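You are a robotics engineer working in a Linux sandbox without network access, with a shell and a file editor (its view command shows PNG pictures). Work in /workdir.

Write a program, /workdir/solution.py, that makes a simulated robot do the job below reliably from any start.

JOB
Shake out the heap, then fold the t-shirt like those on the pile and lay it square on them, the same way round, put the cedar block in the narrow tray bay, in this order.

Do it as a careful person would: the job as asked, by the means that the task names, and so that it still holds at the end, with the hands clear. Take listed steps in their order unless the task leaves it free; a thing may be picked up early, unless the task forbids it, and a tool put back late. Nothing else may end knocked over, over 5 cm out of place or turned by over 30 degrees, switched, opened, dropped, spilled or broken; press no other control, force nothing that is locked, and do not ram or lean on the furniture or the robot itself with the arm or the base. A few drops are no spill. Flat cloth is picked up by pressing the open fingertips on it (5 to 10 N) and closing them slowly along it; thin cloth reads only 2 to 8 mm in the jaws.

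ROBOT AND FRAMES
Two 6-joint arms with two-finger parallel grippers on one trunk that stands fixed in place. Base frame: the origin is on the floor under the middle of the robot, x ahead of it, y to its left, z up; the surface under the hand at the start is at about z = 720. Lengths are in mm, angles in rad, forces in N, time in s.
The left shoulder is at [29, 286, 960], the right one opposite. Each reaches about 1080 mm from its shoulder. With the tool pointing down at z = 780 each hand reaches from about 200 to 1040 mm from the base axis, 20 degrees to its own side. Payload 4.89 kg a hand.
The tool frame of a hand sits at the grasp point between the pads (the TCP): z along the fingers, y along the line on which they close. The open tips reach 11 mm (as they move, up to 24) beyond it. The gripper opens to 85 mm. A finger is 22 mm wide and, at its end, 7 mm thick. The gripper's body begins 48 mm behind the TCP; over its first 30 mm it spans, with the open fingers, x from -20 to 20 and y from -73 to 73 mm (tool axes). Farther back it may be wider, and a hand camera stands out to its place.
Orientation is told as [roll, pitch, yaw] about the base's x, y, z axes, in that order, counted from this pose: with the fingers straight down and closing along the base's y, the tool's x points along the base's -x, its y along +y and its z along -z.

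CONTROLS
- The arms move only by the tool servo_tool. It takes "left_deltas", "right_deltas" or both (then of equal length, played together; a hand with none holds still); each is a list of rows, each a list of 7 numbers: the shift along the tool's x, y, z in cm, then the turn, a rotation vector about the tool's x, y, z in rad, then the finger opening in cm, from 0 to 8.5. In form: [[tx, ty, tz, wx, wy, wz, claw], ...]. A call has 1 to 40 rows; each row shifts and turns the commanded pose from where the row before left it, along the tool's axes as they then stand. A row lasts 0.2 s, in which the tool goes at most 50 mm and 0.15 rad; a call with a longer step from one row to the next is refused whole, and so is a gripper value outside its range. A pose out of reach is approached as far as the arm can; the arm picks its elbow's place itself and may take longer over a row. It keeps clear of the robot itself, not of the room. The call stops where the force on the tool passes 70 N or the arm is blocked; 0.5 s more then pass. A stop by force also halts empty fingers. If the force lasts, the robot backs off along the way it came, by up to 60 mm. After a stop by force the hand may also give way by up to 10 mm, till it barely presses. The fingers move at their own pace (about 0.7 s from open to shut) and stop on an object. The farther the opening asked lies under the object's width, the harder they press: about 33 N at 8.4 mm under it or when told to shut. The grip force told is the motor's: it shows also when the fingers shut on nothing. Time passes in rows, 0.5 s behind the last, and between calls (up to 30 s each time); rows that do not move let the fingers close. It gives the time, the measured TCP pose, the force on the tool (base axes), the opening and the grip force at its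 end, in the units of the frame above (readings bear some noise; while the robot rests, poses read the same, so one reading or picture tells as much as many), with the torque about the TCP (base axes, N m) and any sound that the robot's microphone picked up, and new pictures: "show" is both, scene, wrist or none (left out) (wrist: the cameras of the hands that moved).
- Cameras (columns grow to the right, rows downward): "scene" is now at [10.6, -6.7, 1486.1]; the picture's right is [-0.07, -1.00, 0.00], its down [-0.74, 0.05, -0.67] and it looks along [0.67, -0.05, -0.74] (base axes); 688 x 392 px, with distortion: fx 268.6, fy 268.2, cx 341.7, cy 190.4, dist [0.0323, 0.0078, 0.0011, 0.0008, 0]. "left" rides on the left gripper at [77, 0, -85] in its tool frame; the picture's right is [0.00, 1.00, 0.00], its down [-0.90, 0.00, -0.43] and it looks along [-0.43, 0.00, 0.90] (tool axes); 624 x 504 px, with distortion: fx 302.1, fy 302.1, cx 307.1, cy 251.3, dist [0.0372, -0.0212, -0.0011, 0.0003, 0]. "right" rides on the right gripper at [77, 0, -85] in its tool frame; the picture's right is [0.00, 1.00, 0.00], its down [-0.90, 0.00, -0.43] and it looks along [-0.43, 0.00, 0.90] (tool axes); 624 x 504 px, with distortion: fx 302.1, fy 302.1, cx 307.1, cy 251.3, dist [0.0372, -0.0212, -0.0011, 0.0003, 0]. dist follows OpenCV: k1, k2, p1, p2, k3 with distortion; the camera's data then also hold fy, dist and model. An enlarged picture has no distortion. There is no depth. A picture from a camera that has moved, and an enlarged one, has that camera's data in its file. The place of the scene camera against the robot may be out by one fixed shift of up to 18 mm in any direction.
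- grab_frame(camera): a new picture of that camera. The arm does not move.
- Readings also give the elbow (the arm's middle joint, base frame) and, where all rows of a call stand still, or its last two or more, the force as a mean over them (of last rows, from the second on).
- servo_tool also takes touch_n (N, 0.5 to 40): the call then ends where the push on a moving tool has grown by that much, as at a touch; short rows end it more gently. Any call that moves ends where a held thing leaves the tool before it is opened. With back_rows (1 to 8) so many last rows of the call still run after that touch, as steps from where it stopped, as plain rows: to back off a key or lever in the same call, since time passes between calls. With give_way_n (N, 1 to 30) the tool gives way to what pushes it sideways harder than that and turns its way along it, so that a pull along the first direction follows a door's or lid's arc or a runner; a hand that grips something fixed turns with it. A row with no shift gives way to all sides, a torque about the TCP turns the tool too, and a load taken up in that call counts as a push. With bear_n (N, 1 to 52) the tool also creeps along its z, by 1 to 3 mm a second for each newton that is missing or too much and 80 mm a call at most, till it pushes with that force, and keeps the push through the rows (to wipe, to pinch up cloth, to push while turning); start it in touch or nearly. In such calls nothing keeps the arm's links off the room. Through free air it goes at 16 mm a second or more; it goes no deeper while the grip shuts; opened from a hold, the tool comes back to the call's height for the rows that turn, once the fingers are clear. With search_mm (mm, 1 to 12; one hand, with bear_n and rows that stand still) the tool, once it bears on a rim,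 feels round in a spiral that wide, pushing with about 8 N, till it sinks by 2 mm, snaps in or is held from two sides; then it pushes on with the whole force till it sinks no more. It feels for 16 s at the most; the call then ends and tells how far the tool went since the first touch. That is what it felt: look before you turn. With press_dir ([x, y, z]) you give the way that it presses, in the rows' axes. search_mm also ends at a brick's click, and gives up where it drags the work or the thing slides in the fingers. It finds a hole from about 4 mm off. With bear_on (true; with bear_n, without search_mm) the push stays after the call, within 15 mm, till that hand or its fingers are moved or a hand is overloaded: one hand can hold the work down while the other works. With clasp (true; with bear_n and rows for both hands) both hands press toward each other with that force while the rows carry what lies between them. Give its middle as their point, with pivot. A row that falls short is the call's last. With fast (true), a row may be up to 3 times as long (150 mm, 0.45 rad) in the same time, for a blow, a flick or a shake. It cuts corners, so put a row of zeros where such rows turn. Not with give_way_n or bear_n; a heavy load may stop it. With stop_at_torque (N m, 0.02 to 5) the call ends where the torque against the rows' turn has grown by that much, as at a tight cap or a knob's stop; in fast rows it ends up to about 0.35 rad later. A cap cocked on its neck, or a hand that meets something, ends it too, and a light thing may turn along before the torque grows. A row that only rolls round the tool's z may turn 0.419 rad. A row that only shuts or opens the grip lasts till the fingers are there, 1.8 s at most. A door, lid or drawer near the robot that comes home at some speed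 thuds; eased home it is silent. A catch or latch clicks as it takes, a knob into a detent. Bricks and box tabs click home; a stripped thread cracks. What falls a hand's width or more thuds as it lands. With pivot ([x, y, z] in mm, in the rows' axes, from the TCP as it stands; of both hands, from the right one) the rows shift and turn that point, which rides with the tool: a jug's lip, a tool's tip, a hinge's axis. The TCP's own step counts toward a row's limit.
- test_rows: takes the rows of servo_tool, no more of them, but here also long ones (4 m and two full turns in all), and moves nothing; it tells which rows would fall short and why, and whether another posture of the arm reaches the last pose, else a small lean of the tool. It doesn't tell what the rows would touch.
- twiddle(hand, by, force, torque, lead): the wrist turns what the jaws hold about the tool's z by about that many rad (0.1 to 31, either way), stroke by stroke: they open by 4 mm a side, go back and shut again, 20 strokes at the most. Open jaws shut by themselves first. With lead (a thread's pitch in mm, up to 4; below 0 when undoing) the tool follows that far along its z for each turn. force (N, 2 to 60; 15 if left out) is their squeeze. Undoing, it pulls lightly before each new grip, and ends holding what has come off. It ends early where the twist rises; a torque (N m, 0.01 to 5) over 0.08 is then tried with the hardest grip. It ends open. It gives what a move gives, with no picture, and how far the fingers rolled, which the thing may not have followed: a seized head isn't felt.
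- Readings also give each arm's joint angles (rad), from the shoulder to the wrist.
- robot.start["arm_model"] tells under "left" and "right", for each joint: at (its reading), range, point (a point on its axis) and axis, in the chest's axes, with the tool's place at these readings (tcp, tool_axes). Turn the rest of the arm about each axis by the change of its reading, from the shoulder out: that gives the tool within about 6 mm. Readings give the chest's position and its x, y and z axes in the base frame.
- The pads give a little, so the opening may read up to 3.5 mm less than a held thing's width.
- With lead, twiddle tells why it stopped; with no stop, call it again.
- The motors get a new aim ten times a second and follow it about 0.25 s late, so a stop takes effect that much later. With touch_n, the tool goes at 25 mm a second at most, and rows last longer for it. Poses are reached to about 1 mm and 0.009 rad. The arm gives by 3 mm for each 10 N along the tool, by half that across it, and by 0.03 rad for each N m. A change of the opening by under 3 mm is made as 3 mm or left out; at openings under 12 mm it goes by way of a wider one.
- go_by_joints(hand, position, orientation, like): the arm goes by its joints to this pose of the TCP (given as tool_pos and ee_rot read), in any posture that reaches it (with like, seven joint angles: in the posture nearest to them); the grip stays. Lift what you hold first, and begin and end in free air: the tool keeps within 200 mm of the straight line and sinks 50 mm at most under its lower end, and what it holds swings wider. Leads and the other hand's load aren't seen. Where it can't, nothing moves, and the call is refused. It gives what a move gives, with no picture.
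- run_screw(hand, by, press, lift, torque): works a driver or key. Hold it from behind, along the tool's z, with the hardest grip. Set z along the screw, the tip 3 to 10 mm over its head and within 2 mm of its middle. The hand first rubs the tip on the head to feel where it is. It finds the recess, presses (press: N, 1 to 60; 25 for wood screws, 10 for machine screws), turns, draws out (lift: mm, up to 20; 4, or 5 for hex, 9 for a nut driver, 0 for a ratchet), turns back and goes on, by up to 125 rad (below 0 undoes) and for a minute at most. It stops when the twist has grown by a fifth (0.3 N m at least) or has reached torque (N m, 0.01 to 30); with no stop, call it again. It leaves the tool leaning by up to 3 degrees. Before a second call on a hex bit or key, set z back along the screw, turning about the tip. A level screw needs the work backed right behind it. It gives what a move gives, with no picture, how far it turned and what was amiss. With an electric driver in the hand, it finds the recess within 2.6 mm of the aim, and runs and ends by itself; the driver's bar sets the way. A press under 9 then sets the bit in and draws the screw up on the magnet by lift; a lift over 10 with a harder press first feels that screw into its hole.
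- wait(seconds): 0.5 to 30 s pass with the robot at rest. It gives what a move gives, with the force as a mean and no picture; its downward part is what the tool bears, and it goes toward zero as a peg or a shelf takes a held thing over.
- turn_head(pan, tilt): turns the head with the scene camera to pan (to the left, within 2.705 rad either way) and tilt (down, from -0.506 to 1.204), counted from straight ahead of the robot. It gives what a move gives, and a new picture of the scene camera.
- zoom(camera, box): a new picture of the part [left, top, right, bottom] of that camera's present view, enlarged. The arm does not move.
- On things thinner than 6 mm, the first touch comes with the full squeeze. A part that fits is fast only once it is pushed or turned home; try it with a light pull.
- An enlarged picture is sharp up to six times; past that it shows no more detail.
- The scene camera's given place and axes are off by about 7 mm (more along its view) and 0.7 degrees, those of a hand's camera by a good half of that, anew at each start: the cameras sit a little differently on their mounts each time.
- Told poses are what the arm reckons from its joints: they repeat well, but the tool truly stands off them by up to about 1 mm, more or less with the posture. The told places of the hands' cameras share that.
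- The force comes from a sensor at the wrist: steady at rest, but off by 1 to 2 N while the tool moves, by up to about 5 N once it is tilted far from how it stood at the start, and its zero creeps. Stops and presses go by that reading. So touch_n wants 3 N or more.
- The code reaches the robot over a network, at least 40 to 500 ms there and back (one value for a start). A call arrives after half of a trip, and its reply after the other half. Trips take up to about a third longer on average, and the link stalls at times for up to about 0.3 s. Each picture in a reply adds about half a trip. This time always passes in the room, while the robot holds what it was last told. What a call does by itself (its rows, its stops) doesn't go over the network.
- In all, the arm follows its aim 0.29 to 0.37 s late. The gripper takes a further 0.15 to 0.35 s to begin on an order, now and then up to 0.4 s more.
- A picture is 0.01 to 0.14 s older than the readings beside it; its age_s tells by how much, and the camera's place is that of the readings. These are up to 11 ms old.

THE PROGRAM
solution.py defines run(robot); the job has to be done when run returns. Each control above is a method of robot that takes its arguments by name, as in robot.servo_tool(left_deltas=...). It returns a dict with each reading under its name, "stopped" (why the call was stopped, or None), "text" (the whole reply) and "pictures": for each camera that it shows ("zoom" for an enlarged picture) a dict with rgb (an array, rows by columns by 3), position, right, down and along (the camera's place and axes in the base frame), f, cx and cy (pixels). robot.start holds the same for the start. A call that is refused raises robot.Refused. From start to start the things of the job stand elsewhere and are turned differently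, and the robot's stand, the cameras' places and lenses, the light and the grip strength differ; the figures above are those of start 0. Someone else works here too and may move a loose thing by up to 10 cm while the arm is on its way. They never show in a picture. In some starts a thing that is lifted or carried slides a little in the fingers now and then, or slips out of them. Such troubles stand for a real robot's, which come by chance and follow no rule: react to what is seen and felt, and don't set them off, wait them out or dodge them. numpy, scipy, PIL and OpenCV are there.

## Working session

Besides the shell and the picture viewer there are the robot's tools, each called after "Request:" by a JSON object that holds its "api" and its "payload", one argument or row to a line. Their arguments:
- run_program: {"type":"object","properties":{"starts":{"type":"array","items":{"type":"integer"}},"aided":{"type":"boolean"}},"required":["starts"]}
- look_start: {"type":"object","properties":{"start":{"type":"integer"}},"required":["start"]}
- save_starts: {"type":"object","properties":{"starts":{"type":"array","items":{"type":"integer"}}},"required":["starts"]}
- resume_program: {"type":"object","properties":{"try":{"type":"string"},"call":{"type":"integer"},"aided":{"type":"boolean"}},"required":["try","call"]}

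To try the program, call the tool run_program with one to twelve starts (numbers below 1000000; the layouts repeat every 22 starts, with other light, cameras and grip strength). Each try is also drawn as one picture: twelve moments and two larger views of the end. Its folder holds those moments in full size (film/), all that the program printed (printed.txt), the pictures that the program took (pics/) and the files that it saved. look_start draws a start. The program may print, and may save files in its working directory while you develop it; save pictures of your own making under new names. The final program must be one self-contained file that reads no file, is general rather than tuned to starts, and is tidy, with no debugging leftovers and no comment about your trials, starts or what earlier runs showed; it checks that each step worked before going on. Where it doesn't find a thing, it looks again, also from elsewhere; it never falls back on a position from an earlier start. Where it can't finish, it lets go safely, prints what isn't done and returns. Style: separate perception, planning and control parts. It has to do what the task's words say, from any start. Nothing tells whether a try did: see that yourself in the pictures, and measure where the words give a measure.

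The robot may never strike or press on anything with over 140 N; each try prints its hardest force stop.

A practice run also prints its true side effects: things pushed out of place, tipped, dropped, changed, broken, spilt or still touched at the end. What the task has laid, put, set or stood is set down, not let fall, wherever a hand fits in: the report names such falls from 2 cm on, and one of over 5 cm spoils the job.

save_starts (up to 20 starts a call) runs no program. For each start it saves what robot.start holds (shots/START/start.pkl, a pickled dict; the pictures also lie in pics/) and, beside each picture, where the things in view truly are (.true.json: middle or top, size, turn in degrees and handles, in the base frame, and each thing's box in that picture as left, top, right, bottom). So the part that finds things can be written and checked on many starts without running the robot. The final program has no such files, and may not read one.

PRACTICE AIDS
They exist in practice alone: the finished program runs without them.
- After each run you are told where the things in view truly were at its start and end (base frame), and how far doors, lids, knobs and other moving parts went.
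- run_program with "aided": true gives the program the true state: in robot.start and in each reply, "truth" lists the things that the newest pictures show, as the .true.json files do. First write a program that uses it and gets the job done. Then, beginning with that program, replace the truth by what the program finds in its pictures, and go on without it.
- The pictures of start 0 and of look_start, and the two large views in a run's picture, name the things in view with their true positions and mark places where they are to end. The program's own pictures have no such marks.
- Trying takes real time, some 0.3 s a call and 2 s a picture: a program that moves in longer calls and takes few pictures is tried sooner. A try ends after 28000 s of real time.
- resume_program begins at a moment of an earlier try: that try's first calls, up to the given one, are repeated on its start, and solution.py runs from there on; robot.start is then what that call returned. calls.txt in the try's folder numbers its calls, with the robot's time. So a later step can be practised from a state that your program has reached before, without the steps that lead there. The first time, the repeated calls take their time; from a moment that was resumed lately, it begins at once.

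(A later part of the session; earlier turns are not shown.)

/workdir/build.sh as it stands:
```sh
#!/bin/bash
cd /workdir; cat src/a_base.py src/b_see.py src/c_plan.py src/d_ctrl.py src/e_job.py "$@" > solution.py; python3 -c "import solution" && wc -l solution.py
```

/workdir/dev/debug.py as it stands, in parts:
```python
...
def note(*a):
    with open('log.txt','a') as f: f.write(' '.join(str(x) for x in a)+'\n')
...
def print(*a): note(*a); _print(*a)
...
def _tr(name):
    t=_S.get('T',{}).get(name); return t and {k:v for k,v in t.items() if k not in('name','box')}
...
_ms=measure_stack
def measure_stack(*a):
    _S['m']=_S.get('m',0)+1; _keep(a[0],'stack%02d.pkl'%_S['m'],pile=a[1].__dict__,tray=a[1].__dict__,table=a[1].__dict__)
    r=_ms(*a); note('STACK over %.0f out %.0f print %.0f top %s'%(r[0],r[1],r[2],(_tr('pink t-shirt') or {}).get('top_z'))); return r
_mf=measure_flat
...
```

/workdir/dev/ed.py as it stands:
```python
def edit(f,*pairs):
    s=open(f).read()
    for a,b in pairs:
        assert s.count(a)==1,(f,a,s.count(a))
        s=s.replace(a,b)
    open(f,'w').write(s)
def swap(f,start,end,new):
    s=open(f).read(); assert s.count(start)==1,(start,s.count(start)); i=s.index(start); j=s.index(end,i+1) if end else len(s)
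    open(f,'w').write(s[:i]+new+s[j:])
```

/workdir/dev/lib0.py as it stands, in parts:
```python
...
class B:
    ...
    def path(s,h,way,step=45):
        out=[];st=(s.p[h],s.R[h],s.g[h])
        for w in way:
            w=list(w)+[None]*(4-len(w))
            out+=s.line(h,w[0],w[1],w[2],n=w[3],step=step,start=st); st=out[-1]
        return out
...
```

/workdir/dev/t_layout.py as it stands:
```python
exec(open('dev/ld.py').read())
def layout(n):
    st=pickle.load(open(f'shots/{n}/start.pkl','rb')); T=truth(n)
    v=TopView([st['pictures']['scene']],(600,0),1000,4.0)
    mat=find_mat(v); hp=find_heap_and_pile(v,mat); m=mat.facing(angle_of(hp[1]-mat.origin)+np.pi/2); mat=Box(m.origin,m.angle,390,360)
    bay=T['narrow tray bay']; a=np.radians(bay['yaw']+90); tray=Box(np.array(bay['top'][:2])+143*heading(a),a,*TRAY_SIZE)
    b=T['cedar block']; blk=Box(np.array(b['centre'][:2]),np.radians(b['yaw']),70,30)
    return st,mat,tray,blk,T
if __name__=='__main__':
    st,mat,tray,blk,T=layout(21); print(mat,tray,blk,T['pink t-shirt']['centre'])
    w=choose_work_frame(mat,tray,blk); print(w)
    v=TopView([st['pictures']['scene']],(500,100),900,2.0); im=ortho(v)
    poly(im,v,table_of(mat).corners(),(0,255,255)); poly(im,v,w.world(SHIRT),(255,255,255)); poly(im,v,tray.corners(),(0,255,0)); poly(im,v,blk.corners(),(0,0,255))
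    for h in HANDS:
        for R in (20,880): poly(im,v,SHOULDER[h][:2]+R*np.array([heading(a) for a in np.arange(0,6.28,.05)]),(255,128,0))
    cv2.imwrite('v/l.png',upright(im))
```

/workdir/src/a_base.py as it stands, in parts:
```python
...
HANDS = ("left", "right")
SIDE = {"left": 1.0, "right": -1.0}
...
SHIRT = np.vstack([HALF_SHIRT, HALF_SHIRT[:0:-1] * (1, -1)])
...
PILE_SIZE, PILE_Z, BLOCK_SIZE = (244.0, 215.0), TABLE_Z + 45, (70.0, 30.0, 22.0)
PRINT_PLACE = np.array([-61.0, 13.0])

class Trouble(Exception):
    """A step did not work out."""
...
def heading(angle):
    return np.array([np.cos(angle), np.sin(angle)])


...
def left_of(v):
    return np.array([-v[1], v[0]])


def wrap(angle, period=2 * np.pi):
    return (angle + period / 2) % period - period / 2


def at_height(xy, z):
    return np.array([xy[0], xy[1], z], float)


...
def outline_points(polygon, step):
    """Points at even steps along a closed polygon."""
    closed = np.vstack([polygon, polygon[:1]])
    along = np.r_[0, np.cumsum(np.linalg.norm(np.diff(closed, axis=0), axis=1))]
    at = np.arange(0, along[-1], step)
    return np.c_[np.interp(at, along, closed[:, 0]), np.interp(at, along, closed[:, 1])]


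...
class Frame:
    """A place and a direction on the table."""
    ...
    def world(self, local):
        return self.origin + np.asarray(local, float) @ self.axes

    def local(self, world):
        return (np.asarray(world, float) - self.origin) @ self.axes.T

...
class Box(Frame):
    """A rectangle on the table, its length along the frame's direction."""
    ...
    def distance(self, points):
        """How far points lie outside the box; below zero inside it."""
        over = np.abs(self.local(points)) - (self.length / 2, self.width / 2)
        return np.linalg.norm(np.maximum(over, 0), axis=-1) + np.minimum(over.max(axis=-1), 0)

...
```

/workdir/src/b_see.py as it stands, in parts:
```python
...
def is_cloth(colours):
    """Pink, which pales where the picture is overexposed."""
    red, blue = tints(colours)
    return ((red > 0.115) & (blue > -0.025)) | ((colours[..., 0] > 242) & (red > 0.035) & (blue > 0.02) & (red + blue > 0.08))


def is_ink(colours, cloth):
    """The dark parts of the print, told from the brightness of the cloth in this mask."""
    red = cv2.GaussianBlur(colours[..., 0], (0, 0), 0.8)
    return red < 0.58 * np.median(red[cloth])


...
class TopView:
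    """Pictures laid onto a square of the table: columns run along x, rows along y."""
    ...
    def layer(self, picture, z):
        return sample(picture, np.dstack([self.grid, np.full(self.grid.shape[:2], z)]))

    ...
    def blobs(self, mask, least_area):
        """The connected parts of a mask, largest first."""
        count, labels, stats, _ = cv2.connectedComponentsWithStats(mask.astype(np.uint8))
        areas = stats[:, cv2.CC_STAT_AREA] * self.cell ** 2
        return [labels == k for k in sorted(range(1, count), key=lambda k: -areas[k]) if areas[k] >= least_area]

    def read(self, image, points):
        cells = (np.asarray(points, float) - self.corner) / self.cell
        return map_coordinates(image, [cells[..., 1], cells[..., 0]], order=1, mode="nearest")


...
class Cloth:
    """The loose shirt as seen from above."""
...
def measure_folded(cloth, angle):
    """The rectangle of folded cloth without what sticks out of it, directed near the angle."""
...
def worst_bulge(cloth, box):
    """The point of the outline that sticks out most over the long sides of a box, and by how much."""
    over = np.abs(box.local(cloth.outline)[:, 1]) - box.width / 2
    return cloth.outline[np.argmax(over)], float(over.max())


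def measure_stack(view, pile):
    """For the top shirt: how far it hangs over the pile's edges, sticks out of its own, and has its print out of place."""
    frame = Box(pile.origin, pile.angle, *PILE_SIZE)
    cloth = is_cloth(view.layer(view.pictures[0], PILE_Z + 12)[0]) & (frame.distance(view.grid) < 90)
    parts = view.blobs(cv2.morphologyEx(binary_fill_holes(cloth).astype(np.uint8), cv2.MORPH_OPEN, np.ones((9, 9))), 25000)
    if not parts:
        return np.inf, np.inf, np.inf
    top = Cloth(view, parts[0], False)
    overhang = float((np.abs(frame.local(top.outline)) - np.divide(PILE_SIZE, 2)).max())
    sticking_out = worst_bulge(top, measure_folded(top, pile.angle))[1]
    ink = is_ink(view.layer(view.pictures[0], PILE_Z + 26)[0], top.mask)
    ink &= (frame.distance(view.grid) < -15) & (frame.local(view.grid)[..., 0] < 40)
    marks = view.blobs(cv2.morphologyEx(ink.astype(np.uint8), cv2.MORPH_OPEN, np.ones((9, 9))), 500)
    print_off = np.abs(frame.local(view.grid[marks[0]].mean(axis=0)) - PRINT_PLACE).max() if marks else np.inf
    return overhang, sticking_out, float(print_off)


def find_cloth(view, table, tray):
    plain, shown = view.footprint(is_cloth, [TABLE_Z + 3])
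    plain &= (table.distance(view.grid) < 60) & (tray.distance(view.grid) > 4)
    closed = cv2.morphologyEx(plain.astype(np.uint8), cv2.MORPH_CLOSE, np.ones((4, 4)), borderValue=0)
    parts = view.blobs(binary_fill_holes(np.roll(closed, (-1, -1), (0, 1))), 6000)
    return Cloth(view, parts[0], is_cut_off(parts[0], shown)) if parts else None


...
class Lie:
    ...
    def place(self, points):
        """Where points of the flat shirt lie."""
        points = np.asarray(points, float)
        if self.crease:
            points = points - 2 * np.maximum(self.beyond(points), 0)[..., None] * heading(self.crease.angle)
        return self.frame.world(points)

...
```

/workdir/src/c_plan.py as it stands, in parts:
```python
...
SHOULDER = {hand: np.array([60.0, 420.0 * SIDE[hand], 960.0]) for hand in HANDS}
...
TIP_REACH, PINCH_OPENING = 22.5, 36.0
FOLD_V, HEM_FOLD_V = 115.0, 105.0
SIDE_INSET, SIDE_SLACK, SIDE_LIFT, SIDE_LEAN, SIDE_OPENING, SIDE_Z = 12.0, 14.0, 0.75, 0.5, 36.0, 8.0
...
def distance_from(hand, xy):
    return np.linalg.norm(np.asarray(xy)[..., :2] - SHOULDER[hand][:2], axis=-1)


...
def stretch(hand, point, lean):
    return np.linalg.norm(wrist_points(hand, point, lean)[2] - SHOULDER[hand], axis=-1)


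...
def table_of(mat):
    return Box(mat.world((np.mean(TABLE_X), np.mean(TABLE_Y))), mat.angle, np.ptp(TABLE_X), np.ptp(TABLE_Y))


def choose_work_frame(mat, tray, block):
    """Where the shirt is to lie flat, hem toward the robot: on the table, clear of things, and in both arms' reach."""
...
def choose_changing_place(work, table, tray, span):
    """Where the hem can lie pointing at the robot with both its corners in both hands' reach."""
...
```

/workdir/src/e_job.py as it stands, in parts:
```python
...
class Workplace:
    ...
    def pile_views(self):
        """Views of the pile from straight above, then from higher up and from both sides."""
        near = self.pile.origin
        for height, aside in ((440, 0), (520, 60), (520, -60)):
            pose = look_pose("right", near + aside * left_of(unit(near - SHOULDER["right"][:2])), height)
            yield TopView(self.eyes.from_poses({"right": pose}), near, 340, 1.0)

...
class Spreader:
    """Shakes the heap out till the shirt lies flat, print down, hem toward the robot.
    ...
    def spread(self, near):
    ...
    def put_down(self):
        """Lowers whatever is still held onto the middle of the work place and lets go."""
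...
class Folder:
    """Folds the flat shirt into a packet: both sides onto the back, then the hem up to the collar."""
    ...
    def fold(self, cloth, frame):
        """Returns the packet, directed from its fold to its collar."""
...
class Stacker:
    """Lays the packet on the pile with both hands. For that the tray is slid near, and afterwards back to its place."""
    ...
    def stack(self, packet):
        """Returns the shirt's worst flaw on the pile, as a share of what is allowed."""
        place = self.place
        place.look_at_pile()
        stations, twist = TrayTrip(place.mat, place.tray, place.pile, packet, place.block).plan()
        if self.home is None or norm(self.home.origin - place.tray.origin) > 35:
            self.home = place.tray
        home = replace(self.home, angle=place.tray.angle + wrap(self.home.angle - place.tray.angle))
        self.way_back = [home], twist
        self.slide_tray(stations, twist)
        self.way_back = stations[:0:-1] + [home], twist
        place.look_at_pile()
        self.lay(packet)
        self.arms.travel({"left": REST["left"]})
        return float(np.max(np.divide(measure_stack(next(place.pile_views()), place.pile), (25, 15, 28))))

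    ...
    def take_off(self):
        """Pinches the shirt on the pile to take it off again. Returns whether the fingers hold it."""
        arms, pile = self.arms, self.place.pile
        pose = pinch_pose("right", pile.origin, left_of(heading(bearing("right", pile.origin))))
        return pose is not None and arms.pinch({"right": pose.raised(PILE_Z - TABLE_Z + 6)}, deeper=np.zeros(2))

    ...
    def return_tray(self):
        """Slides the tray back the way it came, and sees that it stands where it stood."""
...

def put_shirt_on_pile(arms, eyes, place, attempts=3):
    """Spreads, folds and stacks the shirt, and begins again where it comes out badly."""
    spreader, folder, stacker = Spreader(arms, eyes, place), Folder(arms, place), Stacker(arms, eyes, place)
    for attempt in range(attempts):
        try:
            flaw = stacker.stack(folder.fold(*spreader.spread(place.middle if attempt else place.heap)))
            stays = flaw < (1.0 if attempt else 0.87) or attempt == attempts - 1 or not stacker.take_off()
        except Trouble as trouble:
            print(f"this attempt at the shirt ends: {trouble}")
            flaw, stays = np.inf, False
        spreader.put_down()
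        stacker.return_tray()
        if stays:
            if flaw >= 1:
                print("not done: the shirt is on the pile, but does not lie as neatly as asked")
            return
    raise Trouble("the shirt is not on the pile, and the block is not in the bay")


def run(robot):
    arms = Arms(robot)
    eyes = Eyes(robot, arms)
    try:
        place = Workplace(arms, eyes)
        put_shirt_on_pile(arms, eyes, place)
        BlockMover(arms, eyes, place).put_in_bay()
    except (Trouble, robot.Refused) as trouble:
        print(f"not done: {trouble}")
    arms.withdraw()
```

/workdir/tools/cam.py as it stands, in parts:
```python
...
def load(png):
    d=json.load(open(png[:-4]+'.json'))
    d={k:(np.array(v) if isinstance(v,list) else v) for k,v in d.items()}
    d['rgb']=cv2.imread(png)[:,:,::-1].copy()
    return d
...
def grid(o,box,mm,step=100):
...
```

View /workdir/v/l.png

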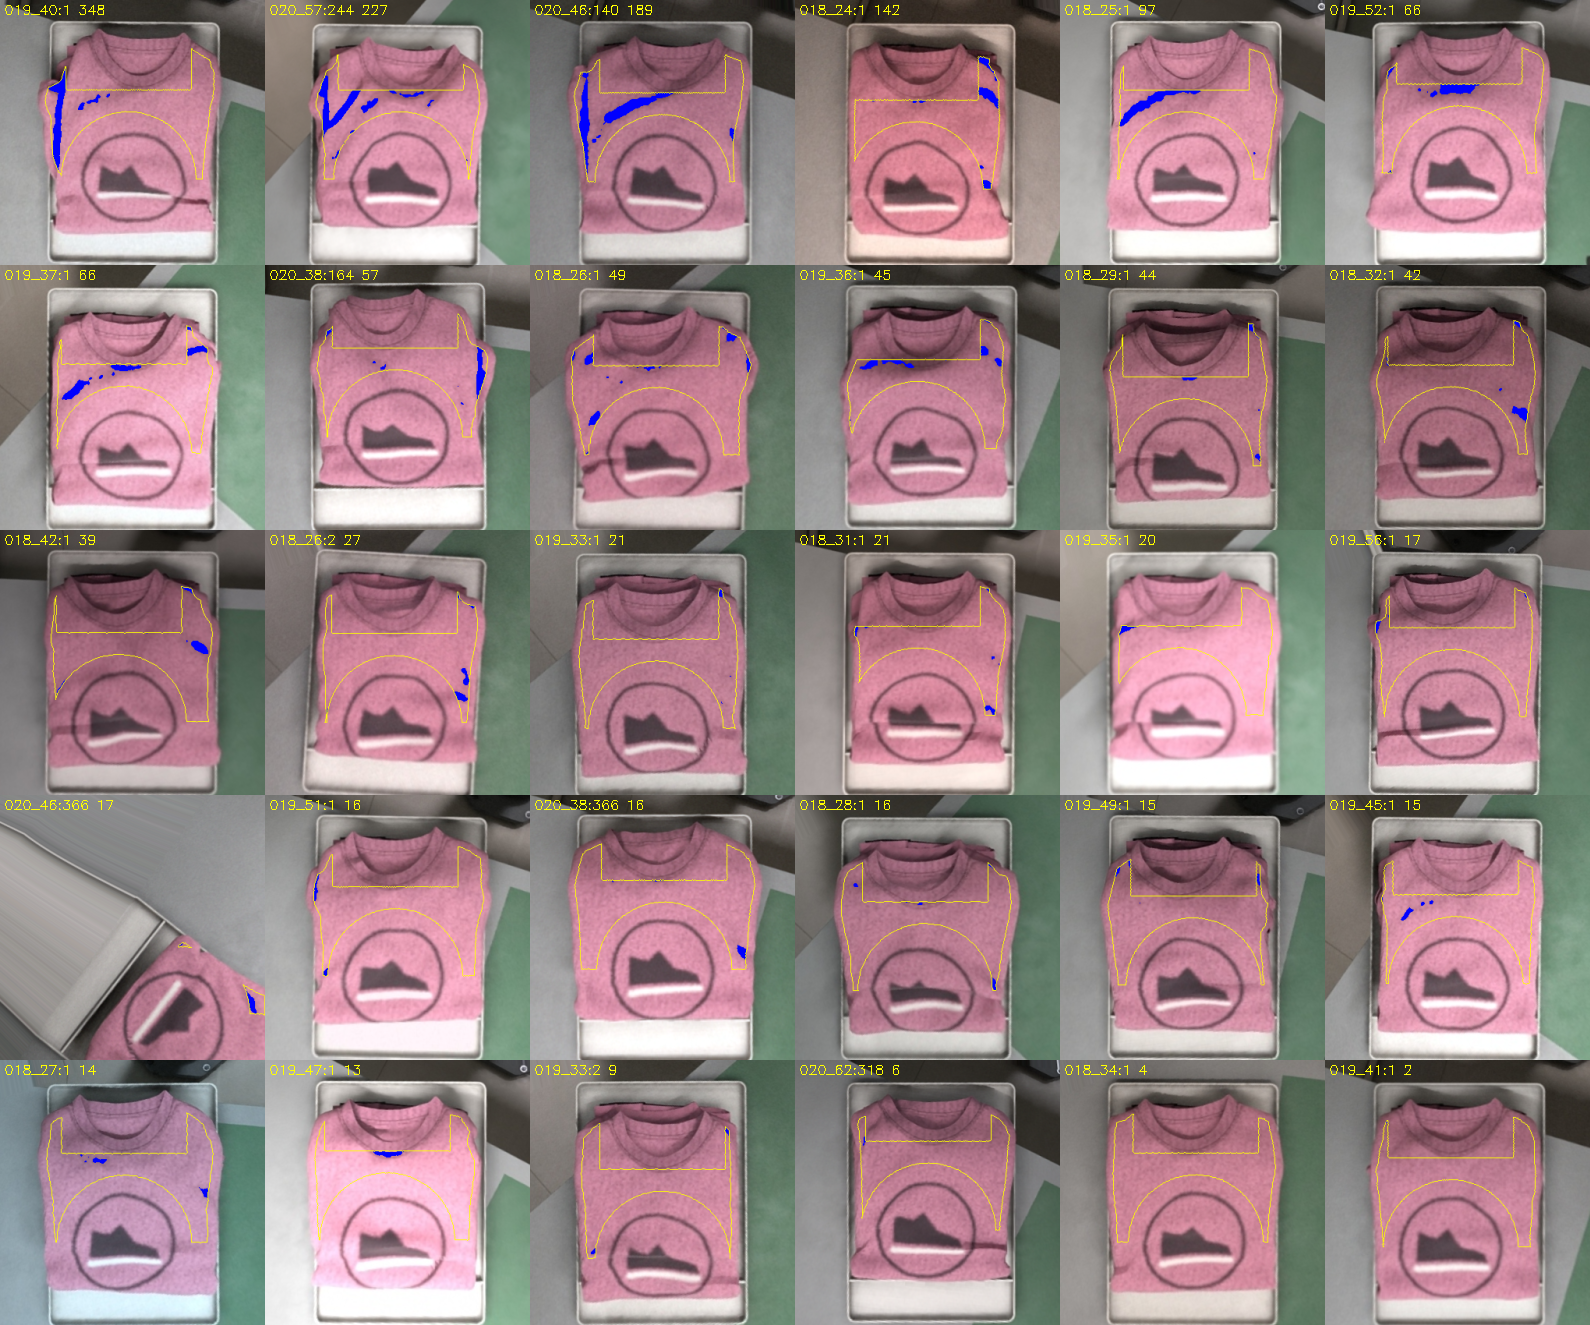

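```bash
cd /workdir && cp -r src dev/src_020 && python3 - <<'EOF'
import sys; sys.path.insert(0,'dev')
from ed import *
swap('src/b_see.py','def measure_stack(view, pile):','def find_cloth(','''def measure_creases(view, colours, top, circle):
    """How much shadow lies in grooves on a folded shirt, between its collar and the printed circle in this frame."""
    light = cv2.GaussianBlur(np.log(colours[..., 1].astype(np.float32) + 5), (0, 0), 2.0)
    grooves = cv2.morphologyEx(light, cv2.MORPH_BLACKHAT, cv2.getStructuringElement(cv2.MORPH_ELLIPSE, (21, 21)))
    u, v = np.moveaxis(circle.local(view.grid), -1, 0)
    plain = (top.gaps < -9) & (u > 0) & (np.hypot(u, v) > 86) & ((u < 115) | (np.abs(v) > 80))
    return float(np.maximum(grooves - 0.05, 0)[plain].sum())


def measure_stack(view, pile):
    """The flaws of the shirt on top of the pile, each as a share of what is allowed."""
    frame, colours = Box(pile.origin, pile.angle, *PILE_SIZE), view.layer(view.pictures[0], PILE_Z + 15)[0]
    cloth = binary_fill_holes(is_cloth(colours) & (frame.distance(view.grid) < 90))
    parts = view.blobs(cv2.morphologyEx(cloth.astype(np.uint8), cv2.MORPH_OPEN, np.ones((9, 9))), 25000)
    ink = (frame.distance(view.grid) < -15) & (frame.local(view.grid)[..., 0] < 40) & (is_ink(colours, parts[0]) if parts else False)
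    marks = view.blobs(cv2.morphologyEx(ink.astype(np.uint8), cv2.MORPH_OPEN, np.ones((9, 9))), 500)
    if not marks:
        return {"print": np.inf}
    top, mark = Cloth(view, parts[0], False), Frame(view.grid[marks[0]].mean(axis=0), pile.angle)
    low, high = frame.local(top.outline).min(axis=0), frame.local(top.outline).max(axis=0)
    return {"edges": np.abs(np.array([-low, high]) - np.divide(PILE_SIZE, 2)).max() / 25,
            "size": np.abs(high - low - PILE_SIZE).max() / 25,
            "sticking out": worst_bulge(top, measure_folded(top, pile.angle))[1] / 15,
            "print": np.abs(frame.local(mark.origin) - PRINT_PLACE).max() / 28,
            "creases": measure_creases(view, colours, top, Frame(mark.world(CIRCLE_PLACE), pile.angle)) / 200}


''')
edit('src/a_base.py',("PRINT_PLACE = np.array([-61.0, 13.0])","PRINT_PLACE, CIRCLE_PLACE = np.array([-63.0, 14.0]), np.array([3.0, -10.0])"))
edit('src/c_plan.py',("FOLD_V, HEM_FOLD_V = 115.0, 105.0","FOLD_V, HEM_FOLD_V = 113.0, 105.0"))
edit('src/e_job.py',
("""        \"\"\"Returns the shirt's worst flaw on the pile, as a share of what is allowed.\"\"\"""","""        \"\"\"Returns the shirt's flaws on the pile.\"\"\""""),
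("        return float(np.max(np.divide(measure_stack(next(place.pile_views()), place.pile), (25, 15, 28))))","        return measure_stack(next(place.pile_views()), place.pile)"))
swap('src/e_job.py','def put_shirt_on_pile(','def run(robot)','''def put_shirt_on_pile(arms, eyes, place, limits=(0.88, 0.95, 1.0, np.inf)):
    """Spreads, folds and stacks the shirt, and begins again where its worst flaw is over that attempt's limit."""
    spreader, folder, stacker = Spreader(arms, eyes, place), Folder(arms, place), Stacker(arms, eyes, place)
    near = place.heap
    for limit in limits:
        try:
            flaws = stacker.stack(folder.fold(*spreader.spread(near)))
            worst = max(flaws, key=flaws.get)
            if flaws[worst] > limit and stacker.take_off():
                raise Trouble(f"it does not lie neatly on the pile ({worst})")
        except Trouble as trouble:
            print(f"this attempt at the shirt ends: {trouble}")
            spreader.put_down()
            stacker.return_tray()
            near = place.middle
            continue
        stacker.return_tray()
        if flaws[worst] > 1:
            print(f"not done: the shirt is on the pile, but does not lie as neatly as asked ({worst})")
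        return
    raise Trouble("the shirt is not on the pile, and the block is not in the bay")


''')
edit('dev/debug.py',("r=_ms(*a); note('STACK over %.0f out %.0f print %.0f top %s'%(r[0],r[1],r[2],(_tr('pink t-shirt') or {}).get('top_z'))); return r","r=_ms(*a); note('STACK',' '.join('%s %.2f'%(k[:5],v) for k,v in r.items())); return r"))
EOF
cat > dev/t_flaws.py <<'EOF'
exec(open('dev/ld.py').read())
for n,p,b in pickle.load(open('/tmp/stacks.pkl','rb')):
    pile=Box(**b); r=measure_stack(TopView([p],pile.origin,340,1.0),pile); print(n.ljust(12),' '.join('%s %.2f'%(k[:5],v) for k,v in r.items()),'<<<'*(max(r.values())>.88))
EOF
python3 dev/t_flaws.py; cat dev/mockhooks.py; cat dev/brief.py | head -30
```

```text
018_24:1     edges 0.63 size 0.41 stick 0.55 print 0.44 creas 0.71 
def after_trail(s,hand,aside,z):
    w=SIDE[hand]*s.place.across; f=Frame(s.place.work.world((270,0)),angle_of(w))
    setc(f.world([(-150,40),(-100,90),(100,80),(250,0),(100,-80),(-120,-70),(-90,0)]))
def after_pair(s):
    L=Lie(Frame(s.place.work.world((-45,0)),s.place.work.angle),Frame(np.array([125.,0]),np.pi)); setc(*L.layers())
def after_toward(s,span):
    m=np.mean(s.released,axis=0); M.frame=Frame(m+455*s.place.ahead,s.place.work.angle); setc(M.frame.world(SHIRT)); M.sides=[]
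def before_change(s,span):
    f=Frame(choose_changing_place(s.place.work,s.place.table,s.place.tray,span)-15*s.place.across,angle_of(s.place.across)); setc(f.world(rectangle((0,260),(-168,168))))
def after_slide(s,frame,spots,shift): M.frame=Frame(M.frame.origin+shift,M.frame.angle); setc(M.frame.world(SHIRT))
def after_side(s,cloth,frame,side):
    M.sides.append(side)
    setc(*Lie(M.frame,Frame(np.array([230.,side*108]),side*np.pi/2)).layers()) if len(M.sides)%2 else setc(M.frame.world(rectangle((-10,462),(-108,108))))
def after_across(s,cloth,strip):
    top=np.mean([s.arms.pose[h].xy for h in HANDS],axis=0); setc(Frame(top,strip.angle).world(rectangle((-220,22),(-108,108))))
hook(Workplace,'calibrate',after=lambda s:print('   cal',[np.abs((s.eyes.errors[h]-M.err[h])*[1,1,1,500,500,500]).max().round(1) for h in HANDS],(s.mat.origin-M.mat.origin).round(1)) if len(sys.argv)<5 else 0)
for n in('look_at_pile','look_at_cloth'): hook(Workplace,n)
for n in('take_heap','take_tip','take_tail','take_pair','put_down'): hook(Spreader,n)
hook(Spreader,'trail',after=after_trail); hook(Spreader,'lay_away',lambda s:setattr(M,'taut',490),after_pair); hook(Spreader,'lay_by_hem',lambda s:setattr(M,'taut',312))
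hook(Spreader,'lay_toward_robot',after=after_toward); hook(Spreader,'change_hands',before_change)
hook(Folder,'slide',after=after_slide); hook(Folder,'fold_side',after=after_side); hook(Folder,'fold_across',after=after_across)

hook(Stacker,'slide_tray'); hook(Stacker,'return_tray')
def before_lay(s,packet):
    pr,legs=plan_lay(packet_pinches(packet),s.place.pile,packet.length)
    print('   packet',packet.origin.round(),round(np.degrees(packet.angle)),'pile',s.place.pile.origin.round(),round(np.degrees(wrap(s.place.pile.angle-np.pi))),'price',round(pr) if legs else pr,legs and [(round(float(distance_from(h,legs[-1][h].xy))),round(float(-leaned_to_reach(h,legs[-1][h]).lean@-heading(s.place.pile.angle)),2)) for h in HANDS])
hook(Stacker,'lay',before_lay,lambda s,*a:setc())
hook(TrayTrip,'plan')
for n in('find','carry_to_bay','pass_on'): hook(BlockMover,n)
hook(BlockMover,'take',lambda s,h,b:GRAB.add(h))
import sys,glob,re
for d in sorted(glob.glob(f'runs/{sys.argv[1]}_start*'),key=lambda d:int(re.findall(r'start(\d+)',d)[0])):
    n=re.findall(r'start(\d+)',d)[0]
    if len(sys.argv)>2 and n not in sys.argv[2:]: continue
    out=[]
    for l in open(glob.glob(d+'/**/log.txt',recursive=True)[0]):
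        l=l.strip(); w=l.split()
        if not w: continue
        if w[0]=='>': out.append({'take_heap':'HEAP','take_tip':'TIP','take_tail':'TAIL','lay_away':'AWAY','tuck_in':'TUCK','take_off':'OFF','lay_by_hem':'HEM','change_hands':'CHG','fold_side':'SIDE','fold_across':'CROSS','slide_tray':'TRAY','lay':'LAY','put_down':'PUT','slide':'SLIDE','take':'BLK'}.get(w[1],''))
        elif w[0].startswith('look'): out.append(f"[{w[0][4:]}:a{w[3]}]")
        elif w[0]=='flat': out.append('f'+w[1][1:4]+('P' if w[-1]=='True' else ''))
        elif w[0]=='creased': out.append('c'+w[1][1:4])
        elif w[0]=='span': out.append('s'+w[1])
        elif w[0]=='flaw': out.append('flaw'+w[1])
        elif w[0] in('strip','packet'): out.append(w[0]+' '+' '.join(w[-3:]))
        elif w[0]=='print': out.append('pt'+w[-1][0])
        elif w[0] in('cal','pile','pinch','tray','trip','down','block','variant') or w[0].startswith('top'): pass
        else: out.append('<'+l[:110]+'>')
    print(n+':',' '.join(x for x in out if x))Traceback (most recent call last):
  File "/workdir/dev/t_flaws.py", line 3, in <module>
    pile=Box(**b); r=measure_stack(TopView([p],pile.origin,340,1.0),pile); print(n.ljust(12),' '.join('%s %.2f'%(k[:5],v) for k,v in r.items()),'<<<'*(max(r.values())>.88))
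                                                                                                                                                ~~~~~^^~~~~~~~~~~~~~~~~~~~~
TypeError: can't multiply sequence by non-int of type 'numpy.bool'
```

```bash
cd /workdir && cat > /tmp/r.py <<'EOF'
exec(open('dev/ld.py').read())
for z in (720,770,1000,1200,1275):
  out=[]
  for lean in (0,.3,.6,.8,.9,1.0,1.1,1.3):
    ds=np.arange(600,1250,2.); w=heading(-.8)
    ok=[d for d in ds if stretch('left',at_height(SHOULDER['left'][:2]+w*(d-22.5*np.sin(lean)),z+22.5*np.cos(lean)+11*np.sin(lean)),lean*w)<=(792 if z==720 else 805)]
    out.append((lean,max(ok) if ok else None))
  print(z,out)
EOF
python3 /tmp/r.py; python3 dev/t_layout.py
```

```text
720 [(0, np.float64(900.0)), (0.3, np.float64(974.0)), (0.6, np.float64(1030.0)), (0.8, np.float64(1052.0)), (0.9, np.float64(1058.0)), (1.0, np.float64(1060.0)), (1.1, np.float64(1058.0)), (1.3, np.float64(1042.0))]
770 [(0, np.float64(910.0)), (0.3, np.float64(986.0)), (0.6, np.float64(1046.0)), (0.8, np.float64(1072.0)), (0.9, np.float64(1078.0)), (1.0, np.float64(1082.0)), (1.1, np.float64(1082.0)), (1.3, np.float64(1070.0))]
1000 [(0, np.float64(854.0)), (0.3, np.float64(942.0)), (0.6, np.float64(1020.0)), (0.8, np.float64(1058.0)), (0.9, np.float64(1072.0)), (1.0, np.float64(1084.0)), (1.1, np.float64(1092.0)), (1.3, np.float64(1096.0))]
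1200 [(0, np.float64(738.0)), (0.3, np.float64(840.0)), (0.6, np.float64(936.0)), (0.8, np.float64(990.0)), (0.9, np.float64(1012.0)), (1.0, np.float64(1030.0)), (1.1, np.float64(1046.0)), (1.3, np.float64(1064.0))]
1275 [(0, np.float64(672.0)), (0.3, np.float64(780.0)), (0.6, np.float64(888.0)), (0.8, np.float64(948.0)), (0.9, np.float64(974.0)), (1.0, np.float64(996.0)), (1.1, np.float64(1014.0)), (1.3, np.float64(1040.0))]
Box(origin=array([ 658.41796875, -378.2137146 ]), angle=np.float64(-0.7754974625709155), length=390, width=360) Box(origin=array([ 280.99281592, -783.13187249]), angle=np.float64(-0.8901179185171081), length=350.0, width=245.0) Box(origin=array([731., -97.]), angle=np.float64(-2.0420352248333655), length=70, width=30) [592.0, -673.0, 755.0]
Frame(origin=array([ 958.06192994, -146.76347614]), angle=np.float64(3.641592653589795))
```

Request:
{"api": "look_start", "payload": {
  "start": 21
}}

```text
time: 0.0
left_tool_pos: [555.1, -79.5, 1043.7]
left_ee_rot: [0.0, 0.0, 0.0]
left_ft_force: [0.0, 0.0, 0.0]
left_moment: [0.0, 0.0, 0.0]
left_opening: 85.1
left_finger_force: 0.1
left_joint angles: [0.599, 0.494, 0.0, 1.201, 1.696, 1.571, 0.599]
left_elbow: [221.9, 300.9, 1334.0]
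right_tool_pos: [542.6, -579.4, 991.0]
right_ee_rot: [0.0, 0.0, 0.001]
right_ft_force: [0.0, 0.0, 0.0]
right_moment: [0.0, 0.0, 0.0]
right_opening: 85.1
right_finger_force: 0.2
right_joint angles: [-0.586, 0.068, 0.0, 1.899, 1.967, 1.571, -0.586]
right_elbow: [88.0, -430.0, 1383.9]
chest position: [-0.0, 0.0, 960.2]
chest axes: [[1.0, 0.0004, 0.0], [-0.0004, 1.0, 0.0], [0.0, 0.0, 1.0]]
head pan, tilt: [-0.606, 0.846]
pictures: runs/021_start21/pics/000_scene.png, runs/021_start21/pics/000_right.png, runs/021_start21/pics/000_left.png
```

View /workdir/runs/021_start21/pics/000_scene.png

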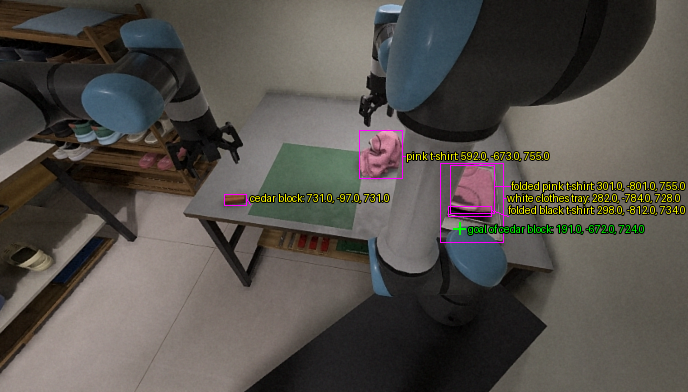

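View /workdir/v/l.png

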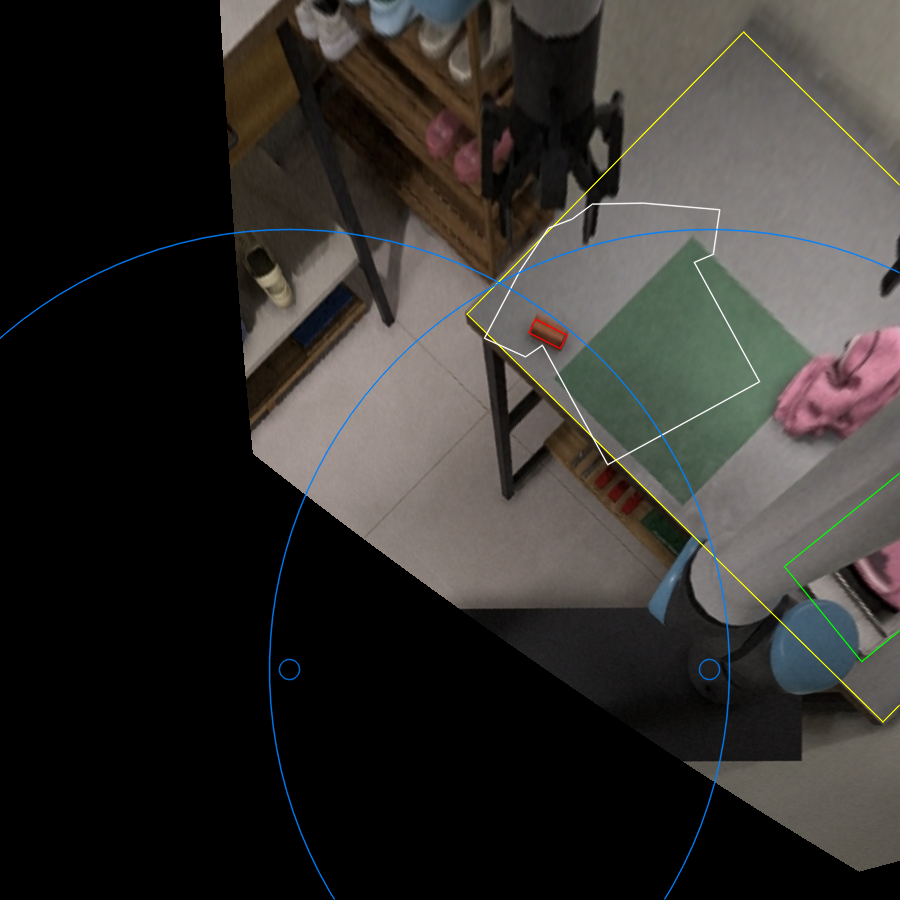

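```bash
cd /workdir && sed -i "s/'<<<'\*(max(r.values())>.88)/'<<<'*int(max(r.values())>.88)/" dev/t_flaws.py && python3 dev/t_flaws.py
```

```text
018_24:1     edges 0.63 size 0.41 stick 0.55 print 0.44 creas 0.71 
018_25:1     edges 0.38 size 0.49 stick 0.37 print 0.15 creas 0.49 
018_26:1     edges 0.76 size 1.33 stick 1.03 print 0.47 creas 0.25 <<<
018_26:2     edges 0.24 size 0.04 stick 0.44 print 0.61 creas 0.14 
018_27:1     edges 0.49 size 0.65 stick 0.58 print 0.25 creas 0.07 
018_28:1     edges 0.53 size 0.85 stick 0.85 print 0.75 creas 0.08 
018_29:1     edges 0.43 size 0.16 stick 0.72 print 0.99 creas 0.22 <<<
018_31:1     edges 0.34 size 0.13 stick 0.55 print 0.34 creas 0.10 
018_32:1     edges 0.32 size 0.23 stick 0.65 print 0.43 creas 0.21 
018_34:1     edges 0.30 size 0.46 stick 0.45 print 0.28 creas 0.02 
018_42:1     edges 0.45 size 0.39 stick 0.56 print 0.56 creas 0.20 
019_33:1     edges 0.95 size 0.60 stick 0.36 print 0.86 creas 0.10 <<<
019_33:2     edges 0.67 size 0.41 stick 0.27 print 0.86 creas 0.05 
019_35:1     edges 0.34 size 0.21 stick 0.31 print 0.51 creas 0.10 
019_36:1     edges 0.55 size 0.37 stick 0.64 print 0.33 creas 0.23 
019_37:1     edges 0.72 size 0.21 stick 0.54 print 0.40 creas 0.33 
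019_40:1     edges 0.54 size 0.77 stick 0.83 print 0.06 creas 1.74 <<<
019_41:1     edges 0.55 size 0.47 stick 0.54 print 0.34 creas 0.01 
019_45:1     edges 0.55 size 0.23 stick 0.48 print 0.42 creas 0.07 
019_47:1     edges 0.32 size 0.31 stick 0.45 print 0.35 creas 0.07 
019_49:1     edges 0.43 size 0.36 stick 0.67 print 0.48 creas 0.08 
019_51:1     edges 0.46 size 0.87 stick 0.80 print 0.06 creas 0.08 
019_52:1     edges 0.53 size 0.81 stick 0.45 print 0.29 creas 0.33 
019_56:1     edges 0.36 size 0.27 stick 0.72 print 0.33 creas 0.08 
020_38:164   edges 0.73 size 0.86 stick 1.23 print 0.34 creas 0.28 <<<
020_38:366   edges 0.76 size 1.32 stick 0.58 print 0.24 creas 0.08 <<<
020_46:140   edges 0.61 size 0.80 stick 0.89 print 0.12 creas 0.94 <<<
020_46:366   edges 5.27 size 1.82 stick 0.96 print 0.35 creas 0.01 <<<
020_57:244   edges 0.26 size 0.51 stick 0.73 print 0.29 creas 1.14 <<<
020_62:318   edges 0.37 size 0.27 stick 0.50 print 0.42 creas 0.03 
```

```bash
cd /workdir && cat > /tmp/w.py <<'EOF'
__name__='x'; exec(open('dev/t_layout.py').read())
L={}
for n in range(22):
    st,mat,tray,blk,T=layout(n); L[n]=(mat.__dict__,tray.__dict__,blk.__dict__,T['pink t-shirt']['centre'])
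pickle.dump(L,open('dev/layouts.pkl','wb'))
rim=outline_points(SHIRT,25)
needs = {hand: np.array([(450, 158 * s, 860), (450, -158 * s, 880), (150, 225 * s, 880), (150, 0, 920),(0, 156 * s, 990), (90, 250 * s, 930)]) for hand, s in (("left", -1), ("right", 1))}
for n in range(22):
    mat,tray,blk=(Box(**d) for d in L[n][:3]); f=choose_work_frame(mat,tray,blk); e=f.world(rim)
    print(n,'H',mat.local(f.world((462,0))).round(),'th',round(np.degrees(wrap(f.angle+np.pi-mat.angle))),'tab',round(table_of(mat).distance(e).max()),'tray',round(tray.distance(e).min()),'blk',round(blk.distance(f.world(np.vstack([rim,rim*.7+(70,0)]))).min()),*[np.maximum(distance_from(h,f.world(needs[h][:,:2]))-needs[h][:,2],0).round().astype(int) for h in HANDS], 'chg',[distance_from(h,choose_changing_place(f,table_of(mat),tray,320)+np.outer((-160,160),heading(f.angle))).max().round() for h in HANDS])
EOF
python3 /tmp/w.py
```

```text
0 H [-142.  -25.] th 0 tab -88 tray 39 blk 48 [0 0 0 0 0 0] [0 0 0 0 0 0] chg [np.float64(880.0), np.float64(850.0)]
1 H [-57. 185.] th -51 tab -45 tray 44 blk 54 [0 0 0 0 0 0] [ 0  0  0 19  0  0] chg [np.float64(841.0), np.float64(841.0)]
2 H [-202. -115.] th 0 tab -28 tray 49 blk 169 [ 0  0  0  8 28  0] [ 0  0  0 31 41  0] chg [np.float64(959.0), np.float64(937.0)]
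3 H [-217.    5.] th 0 tab -13 tray 19 blk 28 [0 0 0 0 0 0] [ 0 17  9 79 64  5] chg [np.float64(939.0), np.float64(952.0)]
4 H [-59. 169.] th -45 tab -55 tray 139 blk 70 [0 0 0 0 0 0] [0 0 0 0 0 0] chg [np.float64(834.0), np.float64(824.0)]
5 H [-172.  -40.] th 0 tab -58 tray 86 blk 58 [0 0 0 0 0 0] [0 0 0 0 0 0] chg [np.float64(817.0), np.float64(796.0)]
6 H [-57. 170.] th -51 tab -45 tray 88 blk 48 [0 0 0 0 0 0] [ 0  1  0 20  0  0] chg [np.float64(827.0), np.float64(834.0)]
7 H [-172.  -10.] th 0 tab -58 tray 161 blk 57 [0 0 0 0 0 0] [0 0 0 0 0 0] chg [np.float64(870.0), np.float64(843.0)]
8 H [-187.  -40.] th 0 tab -43 tray 46 blk 63 [0 0 0 0 0 0] [ 0  0  0 18 15  0] chg [np.float64(905.0), np.float64(894.0)]
9 H [-171.  -48.] th 6 tab -42 tray 34 blk 42 [0 0 0 0 0 0] [ 0  0  0 18 32  0] chg [np.float64(881.0), np.float64(886.0)]
10 H [-187.  -25.] th 0 tab -43 tray 39 blk 72 [0 0 0 0 0 0] [ 0  0  0 12 12  0] chg [np.float64(909.0), np.float64(893.0)]
11 H [-57. 171.] th -46 tab -55 tray 60 blk 55 [0 0 0 0 0 0] [0 0 0 0 0 0] chg [np.float64(830.0), np.float64(821.0)]
12 H [-172.    5.] th 0 tab -58 tray 128 blk 52 [0 0 0 0 0 0] [0 0 0 0 0 0] chg [np.float64(795.0), np.float64(807.0)]
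13 H [-44. 109.] th -45 tab -70 tray 61 blk 50 [0 0 0 0 0 0] [0 0 0 1 0 0] chg [np.float64(864.0), np.float64(855.0)]
14 H [-187.  -70.] th 0 tab -43 tray 51 blk 98 [0 0 0 0 0 0] [0 0 0 2 7 0] chg [np.float64(916.0), np.float64(894.0)]
15 H [-62. 166.] th -44 tab -54 tray 128 blk 50 [0 0 0 0 0 0] [0 0 0 0 0 0] chg [np.float64(868.0), np.float64(849.0)]
16 H [-187.    5.] th 0 tab -43 tray 41 blk 71 [0 0 0 0 0 0] [0 0 0 8 2 0] chg [np.float64(887.0), np.float64(883.0)]
17 H [-172.  -55.] th 0 tab -58 tray 119 blk 50 [0 0 0 0 0 0] [0 0 0 0 0 0] chg [np.float64(842.0), np.float64(819.0)]
18 H [-202.  -10.] th 0 tab -28 tray 24 blk 58 [ 0  0  0  0 11  0] [ 0 13 23 87 78 21] chg [np.float64(949.0), np.float64(951.0)]
19 H [-202.  -85.] th 0 tab -28 tray 46 blk 116 [0 0 0 0 3 0] [ 0  0  0 39 40  0] chg [np.float64(938.0), np.float64(930.0)]
20 H [-172.  -25.] th 0 tab -58 tray 164 blk 51 [0 0 0 0 0 0] [0 0 0 0 0 0] chg [np.float64(873.0), np.float64(843.0)]
21 H [-83. -67.] th 73 tab 13 tray 321 blk -2 [  0 208   0  78   0   0] [0 0 0 0 0 9] chg [np.float64(968.0), np.float64(759.0)]
```

```bash
cd /workdir && grep -n "REST\|PARKED\|place\.middle\|self\.middle\|place\.across\|place\.ahead" src/*.py | cut -c1-170; cat > /tmp/w2.py <<'EOF'
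exec(open('dev/ld.py').read())
L=pickle.load(open('dev/layouts.pkl','rb'))
for n in range(22):
    mat,tray,blk=(Box(**d) for d in L[n][:3]); f=choose_work_frame(mat,tray,blk); T=table_of(mat)
    line=f.world((270,0)); ac=left_of(-heading(f.angle)); m=choose_changing_place(f,T,tray,320)
    print(n,'line',line.round(),'high',[round(distance_from(h,line-160*SIDE[h]*ac)) for h in HANDS],'end',[round(distance_from(h,line+340*SIDE[h]*ac)) for h in HANDS],'tail',[round(distance_from(h,line+230*SIDE[h]*ac)) for h in HANDS],'tab',T.distance(line+np.outer((230,-230),ac)).round(),'tray',tray.distance(line-230*ac).round(),'blk',blk.distance(line+np.linspace(0,230,20)[:,None]*ac).min().round(),'body',T.distance(m+300*ac).round())
EOF
python3 /tmp/w2.py
```

```text
src/b_see.py:27:    return colours, cv2.remap(free, pixels, None, cv2.INTER_NEAREST) > 0
src/c_plan.py:7:REST = {hand: Pose(np.array([470.0, 310.0 * SIDE[hand], 1050.0]), opening=85.0) for hand in HANDS}
src/c_plan.py:8:PARKED = {"left": Pose(np.array([330.0, 600.0, 1050.0]), 0.5, opening=85.0), "right": REST["right"]}
src/c_plan.py:120:    return [{hand: lifted(pose)}, {hand: REST[hand].but(opening=pose.opening)}]
src/c_plan.py:126:    rest = {hand: REST[hand].but(opening=now[hand].opening) for hand in free_hands}
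src/d_ctrl.py:147:            self.travel(REST)
src/e_job.py:17:        self.middle = self.work.world((230, 0))
src/e_job.py:18:        eyes.turn_head(angle_of(self.middle))
src/e_job.py:32:            self.arms.travel({hand: REST[hand].but(point=REST[hand].point + (-100, 60 * SIDE[hand], 0)) for hand in HANDS})
src/e_job.py:90:            near = cloth.centre if cloth else self.middle + 0.5 * (self.middle - near)
src/e_job.py:121:            near, released, last = self.place.middle, self.released or [], self.laid_by
src/e_job.py:171:            arms.let_go([max(HANDS, key=lambda hand: distance_from(hand, place.middle))])
src/e_job.py:175:            yaw = now.yaw + wrap(bearing(hand, place.middle) - bearing(hand, now.xy))
src/e_job.py:176:            arms.travel({OTHER[hand]: REST[OTHER[hand]]})
src/e_job.py:178:                      {hand: Pose(at_height(place.middle, 1270), yaw)}, {hand: Pose(at_height(place.middle, 790), yaw)})
src/e_job.py:191:            arms.travel({hand: low.raised(150), OTHER[hand]: REST[OTHER[hand]]})
src/e_job.py:212:        self.arms.travel({OTHER[hand]: REST[OTHER[hand]], hand: pose.raised(70)})
src/e_job.py:220:        way, line, now = SIDE[hand] * place.across, place.work.world((270, 0)), arms.pose[hand]
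src/e_job.py:223:        arms.go({hand: now.but(point=at_height(now.xy + 0.25 * (high.xy - now.xy), 1030)), OTHER[hand]: REST[OTHER[hand]]},
src/e_job.py:231:        way = SIDE[holder] * place.across
src/e_job.py:258:            choices.append((effort(poses) + 400 * (1 - chord @ self.place.across), poses))
src/e_job.py:269:        return chord_poses(self.arms.pose, place.work.world((u, 0)), z, place.across, span, lean * place.ahead)
src/e_job.py:278:        arms.shake(at_height(-45 * self.place.ahead, -25))
src/e_job.py:316:        middle, line = choose_changing_place(place.work, place.table, place.tray, span), place.ahead
src/e_job.py:319:        cloth = place.look_at_cloth(middle + 110 * place.across)
src/e_job.py:324:        poses = {hand: pinch_pose(hand, tip + 18 * inward, place.across, angle_of(line))
src/e_job.py:440:        self.arms.travel({"left": REST["left"]})
src/e_job.py:465:            arms.travel({"left": REST["left"], "right": hold.raised(90)})
src/e_job.py:531:                self.arms.travel({hand: pose, OTHER[hand]: PARKED[OTHER[hand]]})
src/e_job.py:543:            arms.travel({hand: hold.raised(105), OTHER[hand]: PARKED[OTHER[hand]]})
src/e_job.py:609:            near = place.middle
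0 line [726.  19.] high [871, 896] end [669, 673] tail [688, 698] tab [-190. -280.] tray 36.0 blk 173.0 body -170.0
1 line [711. 128.] high [779, 972] end [687, 652] tail [677, 705] tab [-213. -117.] tray 175.0 blk 246.0 body -191.0
2 line [780.  25.] high [909, 940] end [722, 728] tail [739, 751] tab [-220. -220.] tray 80.0 blk 164.0 body -190.0
3 line [757. 155.] high [816, 1013] end [701, 736] tail [698, 778] tab [-160. -205.] tray 111.0 blk 92.0 body -195.0
4 line [685.  90.] high [794, 916] end [625, 647] tail [633, 685] tab [-199. -144.] tray 252.0 blk 265.0 body -171.0
5 line [638.  60.] high [777, 862] end [578, 595] tail [592, 630] tab [-205. -250.] tray 70.0 blk 125.0 body -200.0
6 line [700. 146.] high [760, 977] end [677, 647] tail [664, 703] tab [-228. -117.] tray 232.0 blk 240.0 body -212.0
7 line [696.  42.] high [833, 890] end [637, 648] tail [653, 677] tab [-175. -250.] tray 186.0 blk 131.0 body -175.0
8 line [735.  78.] high [841, 943] end [675, 693] tail [684, 726] tab [-205. -235.] tray 58.0 blk 102.0 body -195.0
9 line [730.  75.] high [851, 925] end [636, 721] tail [658, 743] tab [-195. -273.] tray 55.0 blk 92.0 body -169.0
10 line [737.  63.] high [852, 934] end [677, 692] tail [689, 723] tab [-190. -235.] tray 59.0 blk 130.0 body -195.0
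11 line [681.  92.] high [790, 915] end [621, 644] tail [628, 682] tab [-200. -143.] tray 197.0 blk 248.0 body -171.0
12 line [602. 131.] high [704, 894] end [544, 582] tail [545, 630] tab [-160. -250.] tray 167.0 blk 147.0 body -210.0
13 line [720.  70.] high [834, 926] end [660, 677] tail [671, 709] tab [-259. -159.] tray 167.0 blk 241.0 body -217.0
14 line [741.  36.] high [872, 918] end [682, 691] tail [698, 718] tab [-235. -235.] tray 66.0 blk 137.0 body -195.0
15 line [719.  52.] high [844, 912] end [659, 672] tail [673, 701] tab [-197. -146.] tray 263.0 blk 248.0 body -148.0
16 line [719.  85.] high [824, 936] end [659, 679] tail [667, 714] tab [-160. -235.] tray 85.0 blk 104.0 body -180.0
17 line [666.  57.] high [800, 879] end [606, 621] tail [620, 654] tab [-220. -250.] tray 149.0 blk 141.0 body -200.0
18 line [782. 132.] high [850, 1014] end [724, 752] tail [724, 791] tab [-175. -220.] tray 82.0 blk 149.0 body -190.0
19 line [764.  71.] high [869, 959] end [704, 720] tail [714, 751] tab [-220. -220.] tray 68.0 blk 139.0 body -190.0
20 line [698.  19.] high [850, 875] end [641, 646] tail [661, 671] tab [-190. -250.] tray 171.0 blk 164.0 body -170.0
21 line [ 721. -276.] high [1115, 650] end [637, 838] tail [740, 774] tab [  17. -345.] tray 497.0 blk 57.0 body 123.0
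```

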